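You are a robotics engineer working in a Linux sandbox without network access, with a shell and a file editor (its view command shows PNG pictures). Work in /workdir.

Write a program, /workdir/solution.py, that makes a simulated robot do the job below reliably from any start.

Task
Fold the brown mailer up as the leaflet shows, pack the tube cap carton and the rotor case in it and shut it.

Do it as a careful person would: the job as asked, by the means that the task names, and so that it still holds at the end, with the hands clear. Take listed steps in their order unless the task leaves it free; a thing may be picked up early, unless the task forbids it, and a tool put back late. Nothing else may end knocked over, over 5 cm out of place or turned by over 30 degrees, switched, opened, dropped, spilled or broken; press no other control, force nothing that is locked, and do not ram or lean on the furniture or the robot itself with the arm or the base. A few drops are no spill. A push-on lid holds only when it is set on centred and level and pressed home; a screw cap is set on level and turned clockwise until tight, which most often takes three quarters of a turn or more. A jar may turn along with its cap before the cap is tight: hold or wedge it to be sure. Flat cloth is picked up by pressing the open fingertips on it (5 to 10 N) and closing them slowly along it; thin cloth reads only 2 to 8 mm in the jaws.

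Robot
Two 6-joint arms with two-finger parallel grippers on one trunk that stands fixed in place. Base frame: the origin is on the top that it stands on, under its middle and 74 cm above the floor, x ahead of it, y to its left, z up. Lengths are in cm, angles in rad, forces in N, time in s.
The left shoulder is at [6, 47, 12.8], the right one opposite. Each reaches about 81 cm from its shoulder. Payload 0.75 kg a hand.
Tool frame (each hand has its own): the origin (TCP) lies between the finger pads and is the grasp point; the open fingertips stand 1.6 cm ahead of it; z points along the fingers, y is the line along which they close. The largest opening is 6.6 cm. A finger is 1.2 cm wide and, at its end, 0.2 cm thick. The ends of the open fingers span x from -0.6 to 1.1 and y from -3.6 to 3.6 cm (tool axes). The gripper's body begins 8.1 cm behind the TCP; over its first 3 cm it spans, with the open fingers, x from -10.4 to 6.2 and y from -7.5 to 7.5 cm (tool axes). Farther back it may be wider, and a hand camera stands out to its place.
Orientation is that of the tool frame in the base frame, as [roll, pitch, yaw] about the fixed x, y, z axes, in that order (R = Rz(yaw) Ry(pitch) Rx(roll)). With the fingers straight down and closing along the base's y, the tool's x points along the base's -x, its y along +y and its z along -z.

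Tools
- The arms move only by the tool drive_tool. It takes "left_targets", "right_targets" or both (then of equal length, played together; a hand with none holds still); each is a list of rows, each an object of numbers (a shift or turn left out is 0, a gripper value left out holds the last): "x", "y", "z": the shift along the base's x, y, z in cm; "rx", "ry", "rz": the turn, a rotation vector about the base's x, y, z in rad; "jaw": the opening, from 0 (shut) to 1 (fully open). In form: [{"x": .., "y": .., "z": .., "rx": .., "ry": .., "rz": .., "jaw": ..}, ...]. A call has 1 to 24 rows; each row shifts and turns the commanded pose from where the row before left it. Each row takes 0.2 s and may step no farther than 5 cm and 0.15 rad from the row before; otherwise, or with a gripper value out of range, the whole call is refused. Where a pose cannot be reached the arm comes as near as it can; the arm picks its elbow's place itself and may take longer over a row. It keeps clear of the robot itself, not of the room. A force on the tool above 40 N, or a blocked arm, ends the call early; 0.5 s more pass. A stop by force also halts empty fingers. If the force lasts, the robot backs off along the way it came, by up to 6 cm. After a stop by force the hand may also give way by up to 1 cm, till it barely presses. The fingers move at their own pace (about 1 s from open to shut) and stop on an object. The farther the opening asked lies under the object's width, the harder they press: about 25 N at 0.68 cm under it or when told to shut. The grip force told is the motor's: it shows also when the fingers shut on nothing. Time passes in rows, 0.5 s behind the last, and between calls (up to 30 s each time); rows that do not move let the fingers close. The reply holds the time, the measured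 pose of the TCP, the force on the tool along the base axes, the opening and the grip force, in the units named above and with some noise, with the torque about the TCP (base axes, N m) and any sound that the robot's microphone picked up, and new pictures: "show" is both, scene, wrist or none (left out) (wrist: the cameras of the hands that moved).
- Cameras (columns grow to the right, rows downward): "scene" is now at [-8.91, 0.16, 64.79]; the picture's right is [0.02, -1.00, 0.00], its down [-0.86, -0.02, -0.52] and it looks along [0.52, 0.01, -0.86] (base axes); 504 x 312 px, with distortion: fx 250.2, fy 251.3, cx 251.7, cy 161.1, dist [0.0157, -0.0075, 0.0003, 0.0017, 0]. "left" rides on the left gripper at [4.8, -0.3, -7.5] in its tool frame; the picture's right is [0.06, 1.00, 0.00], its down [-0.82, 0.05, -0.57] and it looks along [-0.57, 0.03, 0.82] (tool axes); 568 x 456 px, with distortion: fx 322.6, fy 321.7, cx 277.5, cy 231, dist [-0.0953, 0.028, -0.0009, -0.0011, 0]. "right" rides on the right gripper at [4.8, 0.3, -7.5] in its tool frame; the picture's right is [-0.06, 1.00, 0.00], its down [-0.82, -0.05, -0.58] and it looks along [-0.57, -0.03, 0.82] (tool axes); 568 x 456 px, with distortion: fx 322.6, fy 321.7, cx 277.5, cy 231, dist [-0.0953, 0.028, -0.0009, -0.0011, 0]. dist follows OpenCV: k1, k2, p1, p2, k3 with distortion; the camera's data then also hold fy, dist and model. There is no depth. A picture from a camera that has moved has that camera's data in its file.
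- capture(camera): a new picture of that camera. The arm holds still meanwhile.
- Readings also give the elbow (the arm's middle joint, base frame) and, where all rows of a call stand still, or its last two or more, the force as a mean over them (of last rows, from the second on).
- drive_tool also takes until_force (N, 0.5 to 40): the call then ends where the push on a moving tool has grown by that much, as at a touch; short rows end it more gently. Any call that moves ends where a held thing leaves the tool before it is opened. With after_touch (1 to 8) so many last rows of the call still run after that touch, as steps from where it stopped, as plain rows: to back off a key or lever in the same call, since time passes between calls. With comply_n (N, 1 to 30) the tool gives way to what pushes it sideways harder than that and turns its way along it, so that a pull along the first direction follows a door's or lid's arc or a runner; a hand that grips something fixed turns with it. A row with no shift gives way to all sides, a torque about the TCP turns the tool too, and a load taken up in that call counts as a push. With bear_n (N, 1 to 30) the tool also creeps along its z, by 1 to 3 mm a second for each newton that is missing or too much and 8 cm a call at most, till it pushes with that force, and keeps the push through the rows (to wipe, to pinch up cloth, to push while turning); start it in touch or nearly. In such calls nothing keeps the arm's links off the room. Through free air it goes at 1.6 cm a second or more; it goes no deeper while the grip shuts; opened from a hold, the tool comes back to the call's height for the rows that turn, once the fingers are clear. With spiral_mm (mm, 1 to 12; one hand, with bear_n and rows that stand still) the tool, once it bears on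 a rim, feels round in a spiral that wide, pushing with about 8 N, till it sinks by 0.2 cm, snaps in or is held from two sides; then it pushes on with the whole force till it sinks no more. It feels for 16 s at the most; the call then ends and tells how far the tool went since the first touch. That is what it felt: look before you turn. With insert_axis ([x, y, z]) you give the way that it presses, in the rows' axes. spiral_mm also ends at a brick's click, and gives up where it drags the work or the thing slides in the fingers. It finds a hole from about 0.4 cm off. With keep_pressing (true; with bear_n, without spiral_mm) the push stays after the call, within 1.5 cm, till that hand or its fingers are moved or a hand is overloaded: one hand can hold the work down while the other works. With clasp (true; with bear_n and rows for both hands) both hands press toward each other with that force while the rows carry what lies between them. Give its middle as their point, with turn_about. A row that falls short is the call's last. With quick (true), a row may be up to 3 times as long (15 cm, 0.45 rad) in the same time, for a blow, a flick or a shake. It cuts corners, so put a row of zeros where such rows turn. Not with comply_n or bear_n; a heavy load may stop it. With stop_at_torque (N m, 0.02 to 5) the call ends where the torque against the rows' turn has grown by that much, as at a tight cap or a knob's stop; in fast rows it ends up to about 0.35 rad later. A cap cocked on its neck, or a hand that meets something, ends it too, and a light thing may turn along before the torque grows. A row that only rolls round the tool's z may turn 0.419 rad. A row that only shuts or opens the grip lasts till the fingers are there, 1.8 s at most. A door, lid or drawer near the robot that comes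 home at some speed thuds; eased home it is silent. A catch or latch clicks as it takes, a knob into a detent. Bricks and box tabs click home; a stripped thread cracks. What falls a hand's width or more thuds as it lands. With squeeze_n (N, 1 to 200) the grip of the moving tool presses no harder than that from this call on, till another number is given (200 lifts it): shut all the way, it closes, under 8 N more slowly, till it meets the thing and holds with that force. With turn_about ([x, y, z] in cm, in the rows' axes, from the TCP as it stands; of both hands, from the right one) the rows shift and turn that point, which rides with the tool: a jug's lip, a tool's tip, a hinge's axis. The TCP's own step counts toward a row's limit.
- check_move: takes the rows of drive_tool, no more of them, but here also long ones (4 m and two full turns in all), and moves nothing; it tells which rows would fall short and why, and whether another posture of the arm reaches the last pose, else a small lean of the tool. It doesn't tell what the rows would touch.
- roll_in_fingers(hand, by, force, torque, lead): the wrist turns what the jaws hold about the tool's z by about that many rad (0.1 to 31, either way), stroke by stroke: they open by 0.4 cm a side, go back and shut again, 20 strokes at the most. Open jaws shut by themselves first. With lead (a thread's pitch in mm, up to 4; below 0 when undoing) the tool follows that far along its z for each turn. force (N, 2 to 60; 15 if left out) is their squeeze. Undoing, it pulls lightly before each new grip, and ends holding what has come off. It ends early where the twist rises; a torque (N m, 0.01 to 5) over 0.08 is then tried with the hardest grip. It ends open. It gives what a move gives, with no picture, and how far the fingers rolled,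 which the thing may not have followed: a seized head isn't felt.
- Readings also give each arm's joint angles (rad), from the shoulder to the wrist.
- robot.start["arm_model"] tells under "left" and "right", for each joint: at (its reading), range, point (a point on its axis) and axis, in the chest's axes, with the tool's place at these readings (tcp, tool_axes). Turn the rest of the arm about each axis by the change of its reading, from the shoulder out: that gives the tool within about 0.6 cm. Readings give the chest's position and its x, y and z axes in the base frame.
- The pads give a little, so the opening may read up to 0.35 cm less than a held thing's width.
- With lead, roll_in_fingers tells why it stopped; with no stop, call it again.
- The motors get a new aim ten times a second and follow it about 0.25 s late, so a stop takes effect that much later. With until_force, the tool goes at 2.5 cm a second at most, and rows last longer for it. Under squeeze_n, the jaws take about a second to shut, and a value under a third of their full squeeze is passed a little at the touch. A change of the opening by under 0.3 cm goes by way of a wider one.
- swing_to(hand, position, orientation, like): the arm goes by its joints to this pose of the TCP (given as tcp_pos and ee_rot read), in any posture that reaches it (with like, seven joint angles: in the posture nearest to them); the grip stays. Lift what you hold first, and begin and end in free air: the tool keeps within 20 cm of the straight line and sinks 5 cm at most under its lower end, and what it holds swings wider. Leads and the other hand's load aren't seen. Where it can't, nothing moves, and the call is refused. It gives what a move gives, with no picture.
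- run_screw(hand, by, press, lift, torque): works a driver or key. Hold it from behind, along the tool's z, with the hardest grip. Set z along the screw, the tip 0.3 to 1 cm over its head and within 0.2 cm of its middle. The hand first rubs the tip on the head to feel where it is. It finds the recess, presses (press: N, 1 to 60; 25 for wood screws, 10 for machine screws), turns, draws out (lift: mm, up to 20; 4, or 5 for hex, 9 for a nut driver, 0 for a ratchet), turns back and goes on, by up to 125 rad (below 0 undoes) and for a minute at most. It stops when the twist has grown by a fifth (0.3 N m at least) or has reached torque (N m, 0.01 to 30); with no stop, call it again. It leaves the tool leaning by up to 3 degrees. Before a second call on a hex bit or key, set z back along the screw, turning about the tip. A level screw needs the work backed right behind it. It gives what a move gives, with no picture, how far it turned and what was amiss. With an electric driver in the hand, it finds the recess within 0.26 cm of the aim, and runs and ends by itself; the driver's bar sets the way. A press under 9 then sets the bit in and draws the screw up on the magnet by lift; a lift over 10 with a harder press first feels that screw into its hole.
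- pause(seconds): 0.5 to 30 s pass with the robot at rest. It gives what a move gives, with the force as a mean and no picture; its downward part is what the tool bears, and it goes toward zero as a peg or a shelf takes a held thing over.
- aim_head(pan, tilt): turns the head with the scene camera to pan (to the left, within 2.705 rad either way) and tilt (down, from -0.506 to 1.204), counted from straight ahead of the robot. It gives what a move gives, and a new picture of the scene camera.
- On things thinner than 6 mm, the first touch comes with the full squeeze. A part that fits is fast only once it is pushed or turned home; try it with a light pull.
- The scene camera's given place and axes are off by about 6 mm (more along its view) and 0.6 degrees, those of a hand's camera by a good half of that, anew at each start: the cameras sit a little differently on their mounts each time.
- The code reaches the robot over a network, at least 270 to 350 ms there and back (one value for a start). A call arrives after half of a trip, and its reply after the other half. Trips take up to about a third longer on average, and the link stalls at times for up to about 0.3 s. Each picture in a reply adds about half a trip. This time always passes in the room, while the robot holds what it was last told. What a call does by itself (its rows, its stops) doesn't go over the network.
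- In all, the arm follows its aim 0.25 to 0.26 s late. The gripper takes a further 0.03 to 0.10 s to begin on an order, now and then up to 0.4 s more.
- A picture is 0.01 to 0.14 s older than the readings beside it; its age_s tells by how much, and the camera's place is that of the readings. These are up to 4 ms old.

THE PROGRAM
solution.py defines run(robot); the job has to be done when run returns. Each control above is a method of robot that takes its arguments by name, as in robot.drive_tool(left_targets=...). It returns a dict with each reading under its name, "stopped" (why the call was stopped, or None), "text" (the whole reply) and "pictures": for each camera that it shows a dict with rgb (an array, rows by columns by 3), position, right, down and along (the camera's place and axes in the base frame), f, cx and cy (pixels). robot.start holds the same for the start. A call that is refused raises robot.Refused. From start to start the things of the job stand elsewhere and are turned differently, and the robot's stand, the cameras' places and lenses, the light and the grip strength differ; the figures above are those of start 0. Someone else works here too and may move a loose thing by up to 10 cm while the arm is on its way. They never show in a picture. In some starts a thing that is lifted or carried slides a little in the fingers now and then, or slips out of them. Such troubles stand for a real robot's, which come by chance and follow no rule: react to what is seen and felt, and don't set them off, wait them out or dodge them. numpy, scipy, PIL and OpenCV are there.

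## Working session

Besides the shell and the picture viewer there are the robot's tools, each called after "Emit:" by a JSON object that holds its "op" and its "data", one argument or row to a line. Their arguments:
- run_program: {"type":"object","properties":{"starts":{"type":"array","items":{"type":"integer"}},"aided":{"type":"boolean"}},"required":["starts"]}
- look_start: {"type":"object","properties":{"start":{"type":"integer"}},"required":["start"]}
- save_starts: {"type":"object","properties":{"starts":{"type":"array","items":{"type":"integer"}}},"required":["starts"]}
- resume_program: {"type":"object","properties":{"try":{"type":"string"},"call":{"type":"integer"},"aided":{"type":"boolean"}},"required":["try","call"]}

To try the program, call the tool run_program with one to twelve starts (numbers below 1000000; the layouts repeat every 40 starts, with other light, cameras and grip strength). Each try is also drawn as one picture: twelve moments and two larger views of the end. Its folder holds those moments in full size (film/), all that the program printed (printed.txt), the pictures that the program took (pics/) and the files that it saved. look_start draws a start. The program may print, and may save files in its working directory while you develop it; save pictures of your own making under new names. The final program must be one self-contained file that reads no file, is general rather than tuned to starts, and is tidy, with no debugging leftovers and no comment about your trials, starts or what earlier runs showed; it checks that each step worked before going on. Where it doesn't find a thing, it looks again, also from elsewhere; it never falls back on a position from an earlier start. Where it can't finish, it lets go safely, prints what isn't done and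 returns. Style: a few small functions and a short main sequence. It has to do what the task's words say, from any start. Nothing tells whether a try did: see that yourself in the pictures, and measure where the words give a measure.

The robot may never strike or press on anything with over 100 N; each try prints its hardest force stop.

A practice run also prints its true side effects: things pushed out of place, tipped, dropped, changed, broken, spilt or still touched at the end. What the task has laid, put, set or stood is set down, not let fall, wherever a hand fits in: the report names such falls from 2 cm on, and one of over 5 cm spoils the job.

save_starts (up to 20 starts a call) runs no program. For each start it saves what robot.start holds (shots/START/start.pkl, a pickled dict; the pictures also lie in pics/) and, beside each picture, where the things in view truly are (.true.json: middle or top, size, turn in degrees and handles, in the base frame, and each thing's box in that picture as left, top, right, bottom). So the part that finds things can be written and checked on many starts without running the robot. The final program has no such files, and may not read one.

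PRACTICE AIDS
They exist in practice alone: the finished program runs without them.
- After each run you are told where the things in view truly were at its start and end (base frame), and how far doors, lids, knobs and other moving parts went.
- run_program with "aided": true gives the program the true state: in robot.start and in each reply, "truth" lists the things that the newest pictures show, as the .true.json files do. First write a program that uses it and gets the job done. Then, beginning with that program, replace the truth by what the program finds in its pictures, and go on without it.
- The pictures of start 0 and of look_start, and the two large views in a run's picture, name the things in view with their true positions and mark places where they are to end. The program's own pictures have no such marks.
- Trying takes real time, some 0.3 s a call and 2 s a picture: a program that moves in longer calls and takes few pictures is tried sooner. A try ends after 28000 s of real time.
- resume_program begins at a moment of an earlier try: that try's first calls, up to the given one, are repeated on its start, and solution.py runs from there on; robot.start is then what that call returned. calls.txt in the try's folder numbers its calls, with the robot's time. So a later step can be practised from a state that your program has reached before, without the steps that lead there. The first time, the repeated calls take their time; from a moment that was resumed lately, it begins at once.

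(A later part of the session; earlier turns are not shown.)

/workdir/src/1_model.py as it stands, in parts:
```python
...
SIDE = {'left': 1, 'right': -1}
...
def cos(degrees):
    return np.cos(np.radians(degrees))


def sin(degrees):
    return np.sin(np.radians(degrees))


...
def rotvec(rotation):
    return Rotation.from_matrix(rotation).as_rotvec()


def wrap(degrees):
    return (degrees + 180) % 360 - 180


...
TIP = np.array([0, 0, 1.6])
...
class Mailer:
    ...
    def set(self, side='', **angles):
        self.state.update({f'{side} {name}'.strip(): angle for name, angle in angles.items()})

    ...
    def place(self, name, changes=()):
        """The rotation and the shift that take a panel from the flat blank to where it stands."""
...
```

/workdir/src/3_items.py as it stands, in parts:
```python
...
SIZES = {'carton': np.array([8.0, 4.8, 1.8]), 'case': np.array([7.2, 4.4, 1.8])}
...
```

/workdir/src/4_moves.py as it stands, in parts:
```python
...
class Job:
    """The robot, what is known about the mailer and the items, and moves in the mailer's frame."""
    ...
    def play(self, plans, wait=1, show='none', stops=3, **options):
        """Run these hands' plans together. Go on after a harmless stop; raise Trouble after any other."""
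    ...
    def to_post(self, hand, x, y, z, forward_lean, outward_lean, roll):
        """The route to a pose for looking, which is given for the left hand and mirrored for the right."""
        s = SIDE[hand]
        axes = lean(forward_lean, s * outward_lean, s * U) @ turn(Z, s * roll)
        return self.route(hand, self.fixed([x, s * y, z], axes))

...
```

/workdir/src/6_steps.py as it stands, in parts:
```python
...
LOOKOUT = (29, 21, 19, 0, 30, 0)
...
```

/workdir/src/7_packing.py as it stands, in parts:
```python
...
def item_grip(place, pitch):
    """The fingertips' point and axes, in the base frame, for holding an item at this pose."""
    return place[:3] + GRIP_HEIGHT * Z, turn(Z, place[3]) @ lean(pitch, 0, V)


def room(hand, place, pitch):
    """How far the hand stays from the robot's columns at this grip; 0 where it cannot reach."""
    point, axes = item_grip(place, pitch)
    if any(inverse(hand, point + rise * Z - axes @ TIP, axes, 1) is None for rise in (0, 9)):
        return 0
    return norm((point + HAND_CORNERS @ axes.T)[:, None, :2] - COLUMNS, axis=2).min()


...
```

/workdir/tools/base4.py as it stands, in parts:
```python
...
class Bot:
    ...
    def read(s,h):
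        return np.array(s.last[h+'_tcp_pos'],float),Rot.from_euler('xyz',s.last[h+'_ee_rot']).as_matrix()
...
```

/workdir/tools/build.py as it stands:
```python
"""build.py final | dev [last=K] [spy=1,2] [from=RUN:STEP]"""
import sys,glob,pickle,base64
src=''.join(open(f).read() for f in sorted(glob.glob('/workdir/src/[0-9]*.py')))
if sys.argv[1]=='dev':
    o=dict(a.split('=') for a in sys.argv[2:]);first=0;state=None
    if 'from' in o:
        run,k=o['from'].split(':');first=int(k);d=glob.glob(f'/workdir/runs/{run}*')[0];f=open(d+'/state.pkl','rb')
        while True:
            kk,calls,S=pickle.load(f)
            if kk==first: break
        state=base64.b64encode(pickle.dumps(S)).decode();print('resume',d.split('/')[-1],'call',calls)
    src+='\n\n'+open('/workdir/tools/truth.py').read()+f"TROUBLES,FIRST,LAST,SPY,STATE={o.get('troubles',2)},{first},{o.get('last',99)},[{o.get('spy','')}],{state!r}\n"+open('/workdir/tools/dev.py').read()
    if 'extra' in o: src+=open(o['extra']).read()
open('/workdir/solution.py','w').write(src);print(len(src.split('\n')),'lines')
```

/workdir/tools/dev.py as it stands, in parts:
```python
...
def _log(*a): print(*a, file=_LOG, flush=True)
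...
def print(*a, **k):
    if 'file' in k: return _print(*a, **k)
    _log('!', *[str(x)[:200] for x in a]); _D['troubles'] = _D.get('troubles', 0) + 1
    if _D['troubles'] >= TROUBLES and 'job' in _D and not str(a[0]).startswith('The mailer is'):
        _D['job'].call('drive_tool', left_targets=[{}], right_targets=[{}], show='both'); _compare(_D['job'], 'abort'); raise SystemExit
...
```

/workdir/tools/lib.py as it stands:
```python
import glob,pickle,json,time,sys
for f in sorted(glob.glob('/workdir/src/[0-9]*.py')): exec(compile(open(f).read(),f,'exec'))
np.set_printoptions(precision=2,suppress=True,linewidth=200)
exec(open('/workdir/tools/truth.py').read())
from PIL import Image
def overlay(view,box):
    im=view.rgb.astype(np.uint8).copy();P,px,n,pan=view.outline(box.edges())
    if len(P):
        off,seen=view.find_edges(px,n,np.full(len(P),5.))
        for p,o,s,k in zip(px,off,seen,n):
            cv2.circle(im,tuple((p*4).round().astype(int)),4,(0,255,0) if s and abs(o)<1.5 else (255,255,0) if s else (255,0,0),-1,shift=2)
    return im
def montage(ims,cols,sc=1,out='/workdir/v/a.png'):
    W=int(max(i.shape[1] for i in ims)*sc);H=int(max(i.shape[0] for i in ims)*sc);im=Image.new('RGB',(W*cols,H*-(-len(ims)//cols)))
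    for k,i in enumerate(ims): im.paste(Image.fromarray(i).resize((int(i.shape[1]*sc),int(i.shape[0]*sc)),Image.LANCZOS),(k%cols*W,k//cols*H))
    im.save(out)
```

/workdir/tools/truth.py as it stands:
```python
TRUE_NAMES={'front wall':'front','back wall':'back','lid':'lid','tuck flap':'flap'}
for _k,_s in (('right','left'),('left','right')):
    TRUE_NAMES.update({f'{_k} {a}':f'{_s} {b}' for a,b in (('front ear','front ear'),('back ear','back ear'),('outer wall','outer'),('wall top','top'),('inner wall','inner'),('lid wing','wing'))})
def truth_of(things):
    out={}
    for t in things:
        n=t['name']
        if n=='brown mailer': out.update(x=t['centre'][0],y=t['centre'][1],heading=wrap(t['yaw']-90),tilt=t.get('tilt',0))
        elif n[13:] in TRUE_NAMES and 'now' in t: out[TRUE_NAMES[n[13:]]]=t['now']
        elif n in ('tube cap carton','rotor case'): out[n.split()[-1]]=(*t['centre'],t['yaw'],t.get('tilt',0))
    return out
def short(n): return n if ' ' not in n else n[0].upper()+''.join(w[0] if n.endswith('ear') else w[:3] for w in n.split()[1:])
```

```bash
cd /workdir; python3 - <<'E'
import glob,re
for d in sorted(glob.glob('runs/066*')):
    cur=None;out=[]
    L=open(d+'/log.txt').read().split('\n')
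    for i,l in enumerate(L):
        m=re.search(r'grip<crease (\w)\[(.*?)\] lag\[(.*?)\] F(\d+) w([\d.]+)',l)
        if m:
            nxt=[x for x in L[i+1:i+12]]
            ws=[re.search(r' w([\d.]+)',x)[1] for x in nxt[:2] if ' w' in x]
            f=next((x for x in nxt if 'follow' in x),'')
            k=next((j for j,x in enumerate(nxt) if 'follow' in x),0)
            bad='did not take' in (nxt[k+1] if k+1<len(nxt) else '')
            name=re.search(r'crease<(\w+)',L[i+1]); 
            print(d[-7:],name[1][7:12] if name else '?',m[1],'lag',m[3],'F',m[4],'w',m[5],ws[:1],'FAIL' if bad else '',re.findall(r'(?:inn|front|win)=(\d+)',f))
E
```

```text
start19 inner l lag -0. 0.3 -0.  F 13 w 5.40 ['5.37']  ['18']
start19 inner r lag -0.1 -0.2 0.1 F 13 w 5.58 ['5.37']  ['18']
start19 front r lag -0.3 0. 0.  F 21 w 5.97 ['0.81'] FAIL []
start19 front r lag -0.3 -0.1 -0.  F 21 w 5.76 ['5.61']  ['20']
start19 wing l lag -0. 0.2 0.  F 13 w 4.92 ['4.71']  ['17']
_start3 inner l lag -0.2 0.1 0.1 F 14 w 5.72 ['5.53']  ['20']
_start3 inner r lag -0.3 -0.3 0.  F 10 w 5.60 ['5.44']  ['18']
_start3 front r lag -0.3 0.1 -0.1 F 23 w 6.25 ['2.00'] FAIL ['9']
_start3 front r lag -0.2 0. -0.1 F 24 w 5.85 ['5.38']  ['26']
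_start3 wing l lag 0. 0.3 -0.1 F 12 w 4.91 ['4.72']  ['17']
start30 inner l lag -0.1 0.2 0.2 F 16 w 5.59 ['5.45']  ['19']
start30 inner r lag -0.2 -0.2 -0.  F 12 w 5.57 ['5.40']  ['18']
start30 front r lag -0.3 0.1 -0.  F 21 w 6.05 ['1.73'] FAIL []
start30 front r lag -0.2 0.1 0.  F 22 w 5.98 ['1.73'] FAIL []
start30 front r lag -0.3 0. -0.  F 23 w 5.95 ['5.59']  ['22']
start30 wing l lag -0.1 0.3 0.  F 14 w 4.99 ['4.80']  ['17']
start36 inner l lag -0.2 0.3 -0.  F 13 w 5.38 ['0.46'] FAIL []
start36 inner l lag -0.1 0.4 -0.  F 12 w 5.41 ['5.38']  ['18']
start36 inner r lag -0.3 -0.5 -0.1 F 10 w 5.39 ['1.26'] FAIL []
start36 inner r lag -0.2 -0.3 -0.1 F 9 w 5.42 ['5.39']  ['20']
start36 front r lag -0.1 -0.1 -0.2 F 20 w 5.78 ['5.60']  ['20']
start36 wing l lag -0.1 0.2 0.1 F 12 w 5.09 ['4.80']  ['18']
start37 inner l lag -0.1 0.3 -0.1 F 12 w 5.66 ['5.47']  ['19']
start37 inner r lag -0.2 -0.3 -0.1 F 12 w 5.63 ['5.47']  ['18']
start37 front r lag 0.1 -0. -0.2 F 20 w 5.73 ['5.63']  ['20']
start37 wing l lag -0. 0.3 0.  F 12 w 4.93 ['4.77']  ['16']
_start8 inner l lag -0.1 0.2 0.1 F 11 w 5.71 ['5.48']  ['19']
_start8 inner r lag -0.2 -0.2 -0.  F 10 w 5.68 ['5.45']  ['18']
_start8 front r lag -0. 0. -0.1 F 21 w 5.71 ['5.61']  ['20']
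_start8 wing l lag -0.1 0.2 0.1 F 14 w 4.98 ['4.79']  ['17']
```

```bash
cd /workdir; python3 - <<'E'
import json,glob
exec(open('/workdir/tools/lib.py').read())
P=[]
for L in range(40):
    T={}
    for c in ('left','right','scene'): T.update(truth_of(json.load(open(f'/workdir/shots/{L}/pics/000_{c}.true.json'))['things']))
    for n in SIZES:
        if n in T: P.append((round(norm(np.abs(T[n][:2])*[np.sign(T[n][0]),1]-[6,47]),1),L,n,T[n][:2],T[n][3]))
P.sort();print(len(P));print(*P[:10],sep='\n');X=np.array([p[3] for p in P]);print(X.min(0),X.max(0),abs(X[:,1]).min(),norm(X,axis=1).min())
E
cat > tools/x_probe.py <<'E'

def run(robot):
    job=Job(robot);_D['job']=job;job.box.set(x=22);job.play({h:job.to_post(h,*LOOKOUT) for h in SIDE});first=True;res=[]
    rng=np.random.default_rng(1)
    for k in range(260):
        hand='left';a=rng.uniform(-130,-20);d=rng.uniform(11,19);place=np.r_[6+d*cos(a),47+d*sin(a),0,rng.uniform(-180,180)];pitch=rng.choice([0,15,30])
        point,axes=item_grip(place,pitch)
        if room(hand,place,pitch)==0: continue
        p0,R0=job.arms[hand].command;tcp=point-axes@TIP
        rows=[dict(zip(('x','y','z','rx','ry','rz'),np.r_[tcp+9*Z-p0,rotvec(axes@R0.T)].tolist())),dict(z=-9)]
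        r=robot.check_move(left_targets=rows)
        if k<14: _log(place.round(0),pitch,round(room(hand,place,pitch),1),{a:str(b)[:330] for a,b in r.items() if a in('text','stopped')})
        if k==0: _log(list(r))
        res.append((place,pitch,r['text']))
    pickle.dump(res,open('probe.pkl','wb'))
E
python3 tools/build.py dev extra=tools/x_probe.py
```

```text
80
(np.float64(13.4), 14, 'case', (5.0, -33.6), 49.0)
(np.float64(14.0), 19, 'case', (7.0, -33.0), 152.0)
(np.float64(14.5), 8, 'carton', (13.7, 34.7), -112.0)
(np.float64(15.1), 35, 'carton', (18.9, 39.1), -10.0)
(np.float64(15.3), 33, 'carton', (8.4, 31.9), 166.0)
(np.float64(15.8), 36, 'case', (7.6, -31.3), 63.0)
(np.float64(16.1), 16, 'carton', (15.6, 34.1), -115.0)
(np.float64(16.2), 34, 'case', (12.7, -32.2), -144.0)
(np.float64(16.5), 7, 'carton', (19.5, 37.5), 174.0)
(np.float64(16.6), 5, 'carton', (18.3, 35.9), 156.0)
[  0.  -46.6] [32.5 39.1] 16.1 16.638810053606598
1459 lines
```

Emit:
{"op": "run_program", "data": {
  "starts": [8],
  "aided": true
}}

```text
start 8: the program ran to its end; ended at 96 s after 257 calls; force stops 0; side effects: none; picture: runs/067_start8/film.png
truly, at the start (base frame, cm): brown mailer middle [15.4, 2.5, 0.2], turned 126.0 degrees; tube cap carton middle [13.7, 34.7, 0.9], turned -112.0 degrees; brown mailer inside top [15.1, 2.3, 0.3], turned 126.0 degrees; rotor case middle [14.6, -25.7, 0.9], turned -44.0 degrees; brown mailer left front ear middle [27.9, -1.1, 0.2], turned to -0.0 degrees (shut 90.0, open 0.0); brown mailer left inner wall middle [25.8, -11.9, 0.2], turned to -0.0 degrees (shut 90.0, open 0.0); brown mailer left wall top middle [23.9, -9.3, 0.2], turned to -0.0 degrees (shut 90.0, open 0.0); brown mailer left outer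 wall middle [22.0, -6.6, 0.2], turned to -0.0 degrees (shut 90.0, open 0.0); brown mailer front wall middle [22.0, 7.2, 0.2], turned to 0.0 degrees (shut 90.0, open 0.0); brown mailer left back ear middle [15.0, -10.4, 0.2], turned to 0.0 degrees (shut 90.0, open 0.0); brown mailer back wall middle [8.8, -2.2, 0.2], turned to -0.0 degrees (shut 90.0, open 0.0); brown mailer right front ear middle [15.9, 15.5, 0.2], turned to -0.0 degrees (shut 90.0, open 0.0); brown mailer left lid wing middle [7.8, -14.4, 0.2], turned to 0.0 degrees (shut 90.0, open 0.0); brown mailer right outer wall middle [8.8, 11.7, 0.2], turned to -0.0 degrees (shut 90.0, open 0.0); brown mailer lid middle [2.4, -6.8, 0.2], turned to -0.0 degrees (shut 90.0, open 0.0); brown mailer right wall top middle [6.9, 14.4, 0.2], turned to -0.0 degrees (shut 90.0, open 0.0)
truly, at the end (base frame, cm): brown mailer middle [15.4, 2.5, 0.2], turned 126.0 degrees; tube cap carton middle [13.7, 34.7, 0.9], turned -112.0 degrees; brown mailer inside top [15.1, 2.3, 0.3], turned 126.0 degrees; rotor case middle [14.6, -25.7, 0.9], turned -44.0 degrees; brown mailer left inner wall middle [25.8, -11.9, 0.2], turned to -0.0 degrees (shut 90.0, open 0.0); brown mailer left wall top middle [23.9, -9.3, 0.2], turned to -0.0 degrees (shut 90.0, open 0.0); brown mailer right front ear middle [15.9, 15.5, 0.2], turned to -0.0 degrees (shut 90.0, open 0.0); brown mailer front wall middle [22.0, 7.2, 0.2], turned to 0.0 degrees (shut 90.0, open 0.0); brown mailer left outer wall middle [22.0, -6.6, 0.2], turned to -0.0 degrees (shut 90.0, open 0.0); brown mailer left back ear middle [15.0, -10.4, 0.2], turned to 0.0 degrees (shut 90.0, open 0.0); brown mailer left front ear middle [27.9, -1.1, 0.2], turned to -0.0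 degrees (shut 90.0, open 0.0); brown mailer left lid wing middle [7.8, -14.4, 0.2], turned to 0.0 degrees (shut 90.0, open 0.0); brown mailer right outer wall middle [8.8, 11.7, 0.2], turned to -0.0 degrees (shut 90.0, open 0.0); brown mailer right wall top middle [6.9, 14.4, 0.2], turned to -0.0 degrees (shut 90.0, open 0.0); brown mailer right inner wall middle [5.0, 17.0, 0.2], turned to -0.0 degrees (shut 90.0, open 0.0); brown mailer back wall middle [8.8, -2.2, 0.2], turned to -0.0 degrees (shut 90.0, open 0.0)
truly, parts that move: brown mailer left front ear turns from 90 (shut) to 0 (open) degrees: -0 at the start, -0 to -0 on the way, -0 at the end; brown mailer left inner wall turns from 90 (shut) to 0 (open) degrees: -0 at the start, -0 to -0 on the way, -0 at the end; brown mailer left wall top turns from 90 (shut) to 0 (open) degrees: -0 at the start, -0 to -0 on the way, -0 at the end; brown mailer left outer wall turns from 90 (shut) to 0 (open) degrees: -0 at the start, -0 to -0 on the way, -0 at the end; brown mailer front wall turns from 90 (shut) to 0 (open) degrees: 0 at the start, 0 to 0 on the way, 0 at the end; brown mailer left back ear turns from 90 (shut) to 0 (open) degrees: 0 at the start, 0 to 0 on the way, 0 at the end; brown mailer back wall turns from 90 (shut) to 0 (open) degrees: -0 at the start, -0 to -0 on the way, -0 at the end; brown mailer right front ear turns from 90 (shut) to 0 (open) degrees: -0 at the start, -0 to -0 on the way, -0 at the end
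```

```bash
cd /workdir; head -9 runs/067*/log.txt | cut -c1-420 | tail -6; python3 - <<'E'
import pickle,re,collections
R=pickle.load(open('/workdir/runs/067_start8/probe.pkl','rb'))
c=collections.Counter(re.sub(r'-?[\d.]+','#',t.split('\n')[0])[:210] for _,_,t in R)
for k,v in c.most_common(8): print(v,k)
E
```

```text
[  11.   29.    0. -128.] 30 17.0 {'stopped': 'None', 'text': 'every row is in reach'}
['stopped', 'text', 'every row is in reach', 'truth', 'pictures']
[  5.  33.   0. 118.] 30 6.5 {'stopped': 'None', 'text': "left hand would fall short: row 2 (row 2: the arm would meet the robot's body; short by 8.7 cm and 0.0 rad; no clear posture reaches the last pose from here)"}
[   7.   32.    0. -170.] 30 10.4 {'stopped': 'None', 'text': "left hand would fall short: row 2 (row 2: the arm would meet the robot's body; short by 6.3 cm and 0.0 rad; no clear posture reaches the last pose from here; it does with the tool turned by [0.454, 0.07, 0.262] rad about the base axes)"}
[   4.   32.    0. -132.] 15 12.0 {'stopped': 'None', 'text': "left hand would fall short: row 2 (row 2: the arm would meet the robot's body; short by 2.1 cm and 0.0 rad; no clear posture reaches the last pose from here; it does with the tool turned by [0.175, 0.192, 0.07] rad about the base axes)"}
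[ 2. 35.  0. 90.] 15 4.1 {'stopped': 'None', 'text': "left hand would fall short: row 2 (row 2: the arm would meet the robot's body; short by 8.5 cm and 0.0 rad; no clear posture reaches the last pose from here)"}
78 left hand would fall short: row # (row #: the arm would meet the robot's body; short by # cm and # rad; no clear posture reaches the last pose from here)
72 every row is in reach
65 left hand would fall short: row # (row #: the arm would meet the robot's body; short by # cm and # rad; no clear posture reaches the last pose from here; it does with the tool turned by [#, #, #] rad about the 
13 left hand would fall short: row #, # (row #: the arm would meet the robot's body; short by # cm and # rad; no clear posture reaches the last pose from here)
10 left hand would fall short: row #, # (row #: joint # at its end (# is at the shoulder); short by # cm and # rad; no clear posture reaches the last pose from here)
8 left hand would fall short: row #, # (row #: joint # at its end (# is at the shoulder); short by # cm and # rad; no clear posture reaches the last pose from here; it does with the tool turned by [#, #, #] rad a
4 left hand would fall short: row #, # (row #: joint # at its end (# is at the shoulder); short by # cm and # rad; another posture of the arm reaches the last pose)
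3 left hand would fall short: row # (row #: the arm would meet the robot's body; short by # cm and # rad; another posture of the arm reaches the last pose)
```

```bash
cd /workdir; cat > /tmp/fit.py <<'E'
exec(open('/workdir/tools/lib.py').read())
R=pickle.load(open('/workdir/runs/067_start8/probe.pkl','rb'))
R=[r for r in R if 'joint' not in r[2]]
ok=np.array(['every' in t for _,_,t in R]);rm=np.array([room('left',p,pi) for p,pi,_ in R])
for lo in range(6,20): 
    m=(rm>=lo)&(rm<lo+1);print(lo,ok[m].sum(),(~ok[m]).sum(),end=' | ')
print()
for p,pi,t in sorted(R,key=lambda r:-room('left',r[0],r[1])):
    if 'every' not in t and room('left',p,pi)>12.3:
        d=p[:2]-[6,47];print(p.round(0),pi,round(room('left',p,pi),1),'d',round(norm(d),1),'dir',round(np.degrees(np.arctan2(d[1],d[0]))),'rel',round(wrap(p[3]-np.degrees(np.arctan2(d[1],d[0])))),re.search(r'short by ([\d.]+)',t)[1])
print('ok with least room')
for p,pi,t in sorted(R,key=lambda r:room('left',r[0],r[1])):
    if 'every' in t and room('left',p,pi)<12:
        d=p[:2]-[6,47];print(p.round(0),pi,round(room('left',p,pi),1),'d',round(norm(d),1),'dir',round(np.degrees(np.arctan2(d[1],d[0]))),'rel',round(wrap(p[3]-np.degrees(np.arctan2(d[1],d[0])))))
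E
python3 /tmp/fit.py
```

```text
6 0 21 | 7 0 18 | 8 1 20 | 9 1 17 | 10 4 22 | 11 12 14 | 12 9 9 | 13 15 3 | 14 13 1 | 15 5 0 | 16 7 0 | 17 1 0 | 18 2 0 | 19 0 0 | 
[ 20.  42.   0. -73.] 30 14.6 d 14.8 dir -20 rel -53 7.5
[ 17.  39.   0. -65.] 30 13.4 d 13.7 dir -34 rel -31 7.5
[ -1.  35.   0. -88.] 30 13.2 d 13.5 dir -121 rel 33 8.1
[   3.   34.    0. -145.] 30 13.0 d 13.3 dir -101 rel -44 8.6
[   3.   34.    0. -154.] 30 12.8 d 13.1 dir -103 rel -50 8.7
[   6.   32.    0. -134.] 15 12.6 d 14.8 dir -89 rel -45 4.6
[   8.   31.    0. -124.] 0 12.5 d 16.5 dir -83 rel -41 2.5
[  7.  34.   0. -27.] 30 12.5 d 12.7 dir -86 rel 59 8.4
[  17.   35.    0. -113.] 15 12.3 d 16.6 dir -47 rel -66 1.8
[  4.  35.   0. -48.] 30 12.3 d 12.5 dir -101 rel 53 8.7
ok with least room
[  8.  32.   0. 108.] 0 5.1 d 14.8 dir -84 rel -168
[ 14.  34.   0. 133.] 0 5.8 d 15.5 dir -59 rel -168
[  -1.   35.    0. -131.] 0 8.2 d 14.1 dir -119 rel -12
[  -2.   34.    0. -103.] 0 9.2 d 14.9 dir -122 rel 18
[   5.   31.    0. -101.] 0 10.4 d 16.5 dir -93 rel -8
[ 7. 30.  0. 55.] 0 10.5 d 16.8 dir -88 rel 144
[14. 31.  0. 84.] 0 10.8 d 17.9 dir -63 rel 147
[ 13.  35.   0. -43.] 15 10.8 d 14.0 dir -59 rel 17
[ 11.  30.   0. -74.] 0 11.1 d 17.3 dir -74 rel 1
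[ 17.  38.   0. -18.] 15 11.2 d 14.2 dir -42 rel 24
[ -4.  31.   0. 163.] 0 11.3 d 18.5 dir -121 rel -76
[  16.   32.    0. -164.] 0 11.5 d 18.4 dir -57 rel -107
[ 16.  33.   0. -51.] 0 11.5 d 17.7 dir -54 rel 3
[ 14.  35.   0. -30.] 15 11.5 d 14.5 dir -55 rel 25
[ 15.  36.   0. -80.] 15 11.6 d 14.4 dir -50 rel -30
[  3.  29.   0. 166.] 30 11.6 d 18.6 dir -98 rel -95
[  3.  29.   0. 146.] 0 11.6 d 18.1 dir -101 rel -113
[  12.   32.    0. -139.] 15 11.7 d 16.3 dir -70 rel -68
[ 14.  38.   0. -62.] 30 11.7 d 12.0 dir -50 rel -13
[-4. 31.  0. 14.] 15 12.0 d 18.7 dir -122 rel 136
```

```bash
cd /workdir; for d in runs/06[3-6]*; do grep -B1 -E "glance 0\.[0-8]|glance 0\.9[01]" $d/log.txt | grep -v "^--" | cut -c1-110 | paste - - | sed -E "s/ +/ /g; s/lag\[[^]]*\]//; s/^/${d:5} /" | cut -c1-200; done; cat runs/06[3-6]*/log.txt | grep -c glance
```

```text
063_start19 16 58s approach<hold r[0. -11.5 7.3]  F5 w0.00 	 #12 glance 0.88 at 13.3,2.5,3 agree 0.89 clear 45 err 0.05,0.32,0.8
063_start19 33 116s approach<hold r[-0. -11.5 7.3]  F6 w0.00 	 #18 glance 0.91 at 21.4,1.8,3 agree 0.92 clear 39 err 0.16,0.45,0.5
063_start3 15 57s approach<hold l[0. 11.5 7.3]  F2 w0.00 	 #12 glance 0.87 at 12.7,-1.2,13 agree 0.88 clear 66 err -0.82,-0.16,-0.5
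063_start30 23 77s approach<hold l[8.4 -5.4 7.3]  F2 w0.00 	 #14 glance 0.83 at 14.2,1.1,155 agree 0.82 clear 102 err -0.22,0.26,0.8
063_start30 33 104s approach<hold l[9.2 4. 7.3]  F2 w0.00 	 #17 glance 0.82 at 14.4,-0.8,98 agree 0.82 clear 82 err 0.02,0.21,0.2
063_start30 42 130s approach<hold l[3.8 9.2 7.3]  F3 w0.00 	 #20 glance 0.81 at 12.4,-0.1,55 agree 0.81 clear 105 err -0.25,0.24,0.8
063_start36 14 51s approach<hold l[0. 11.5 7.3]  F6 w0.00 	 #11 glance 0.91 at 15.9,-9.8,15 agree 0.95 clear 15 err -0.37,-0.41,0.2
064_start19 16 58s approach<hold r[0. -11.5 7.3]  F5 w0.00 	 #12 glance 0.89 at 13.3,2.5,3 agree 0.89 clear 44 err 0.16,0.28,0.7
064_start19 85 272s approach<_probe l[2.5 14.6 5.3]  F6 w6.60 	 #54 glance 0.87 at 22.4,0.5,0 agree 0.87 clear 47 err 0.26,1.94,1.4
064_start25 105 318s approach<_probe l[2.5 14.5 5.3]  F5 w6.60 	 #61 glance 0.90 at 22.5,-0.9,-2 agree 0.90 clear 33 err 0.68,1.23,1.4
064_start3 15 57s approach<hold l[-0. 11.5 7.3]  F2 w0.00 	 #12 glance 0.86 at 12.7,-1.1,13 agree 0.88 clear 66 err -0.81,-0.14,-0.5
064_start3 69 225s approach<_probe l[2.5 14.6 5.3]  F6 w6.61 	 #45 glance 0.91 at 20.3,-1.1,-2 agree 0.98 clear 6 err -0.85,-0.05,0.1
064_start3 75 240s approach<_probe l[2.5 14.5 5.3]  F6 w6.55 	 #49 glance 0.91 at 20.3,-2.0,-2 agree 0.98 clear 5 err -0.89,-0.05,-0.4
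064_start3 81 255s approach<_probe l[2.5 14.6 5.3]  F6 w6.57 	 #53 glance 0.85 at 20.3,-2.0,-3 agree 0.85 clear 47 err -0.64,1.77,0.3
064_start36 14 51s approach<hold l[0. 11.5 7.3]  F6 w0.00 	 #11 glance 0.91 at 15.9,-9.8,15 agree 0.95 clear 15 err -0.38,-0.38,0.2
065_start19 16 58s approach<hold r[0. -11.5 7.3]  F5 w0.00 	 #12 glance 0.89 at 13.3,2.5,3 agree 0.89 clear 44 err 0.06,0.32,0.7
065_start3 15 57s approach<hold l[0. 11.5 7.3]  F3 w0.00 	 #12 glance 0.87 at 12.7,-1.2,13 agree 0.88 clear 65 err -0.81,-0.18,-0.4
065_start3 31 100s approach<_probe r[5. -3. 5.3]  F8 w6.59 	 #17 glance 0.88 at 20.2,-0.3,1 agree 0.98 clear 8 err -0.84,-0.56,-0.7
065_start36 14 52s approach<hold l[0. 11.5 7.3]  F5 w0.00 	 #11 glance 0.90 at 15.9,-9.8,15 agree 0.95 clear 15 err -0.38,-0.39,0.2
065_start8 23 78s approach<hold l[0.5 10. 7.3]  F3 w0.00 	 #14 glance 0.87 at 15.7,2.2,35 agree 0.87 clear 90 err 0.30,-0.26,-0.7
066_start19 16 58s approach<hold r[0. -11.5 7.3]  F5 w0.00 	 #12 glance 0.88 at 13.2,2.5,3 agree 0.89 clear 44 err 0.04,0.33,0.8
066_start19 71 239s approach<hold r[-2.4 -11.5 7.3]  F5 w0.00 	 #30 glance 0.91 at 22.2,-0.1,-0 agree 0.92 clear 41 err 0.26,0.32,-0.0
066_start3 14 53s approach<hold l[0. 11.5 7.3]  F3 w0.00 	 #11 glance 0.87 at 12.7,-1.1,13 agree 0.88 clear 64 err -0.78,-0.11,-0.4
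066_start30 14 53s approach<hold l[8.4 -5.4 7.3]  F3 w0.00 	 #11 glance 0.83 at 14.2,1.1,155 agree 0.82 clear 102 err -0.20,0.30,0.9
066_start30 24 80s approach<hold l[9.1 4. 7.3]  F3 w0.00 	 #14 glance 0.81 at 14.3,-0.7,98 agree 0.81 clear 89 err 0.04,0.24,0.8
066_start30 34 107s approach<hold l[3.6 9.3 7.3]  F2 w0.00 	 #17 glance 0.81 at 12.6,0.2,53 agree 0.81 clear 104 err -0.22,0.27,1.4
066_start36 14 52s approach<hold l[-0. 11.5 7.3]  F6 w0.00 	 #11 glance 0.91 at 15.9,-9.7,15 agree 0.95 clear 15 err -0.39,-0.34,0.2
066_start36 79 271s approach<hold l[-2.4 11.5 7.3]  F5 w0.00 	 #32 glance 0.90 at 22.2,-1.3,1 agree 0.92 clear 38 err -0.34,-0.37,0.2
066_start37 218 661s approach<pinch l[-14.3 14.7 19. ]  F3 w4.99 	 #59 glance 0.85 at 25.8,-0.5,-1 agree 0.88 clear 2 err 0.46,0.01,-0.3 front=90 Lfe=89(-9) Lbe=89(-9) Ltop=8
066_start37 283 843s approach<hold l[0. 8.1 13.2]  F1 w0.00 	 #77 glance 0.77 at 25.6,-1.2,-1 agree 0.78 clear 58 err 0.41,-0.27,0.1 Lfe=89(-7) Lbe=89(-7) Ltop=87(-10) R
066_start37 286 853s approach<shut_lid r[-12.4 -2.1 22.7]  F7 w3.20 	 #78 glance 0.81 at 25.5,-1.0,-1 agree 0.82 clear 73 err 0.31,-0.08,0.1 Lbe=90(-8) Ltop=88(-11) Linn=91 Rtop
066_start8 23 78s approach<hold l[0.5 10. 7.3]  F3 w0.00 	 #14 glance 0.87 at 15.7,2.3,35 agree 0.87 clear 90 err 0.31,-0.22,-0.7
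066_start8 228 716s approach<pinch l[-14.8 14.7 18.6]  F4 w5.02 	 #62 glance 0.77 at 26.7,-0.8,-5 agree 0.89 clear 2 err 0.26,-0.10,-0.6 front=89(+2) Lfe=89(-11) Lbe=89(-11)
300
```

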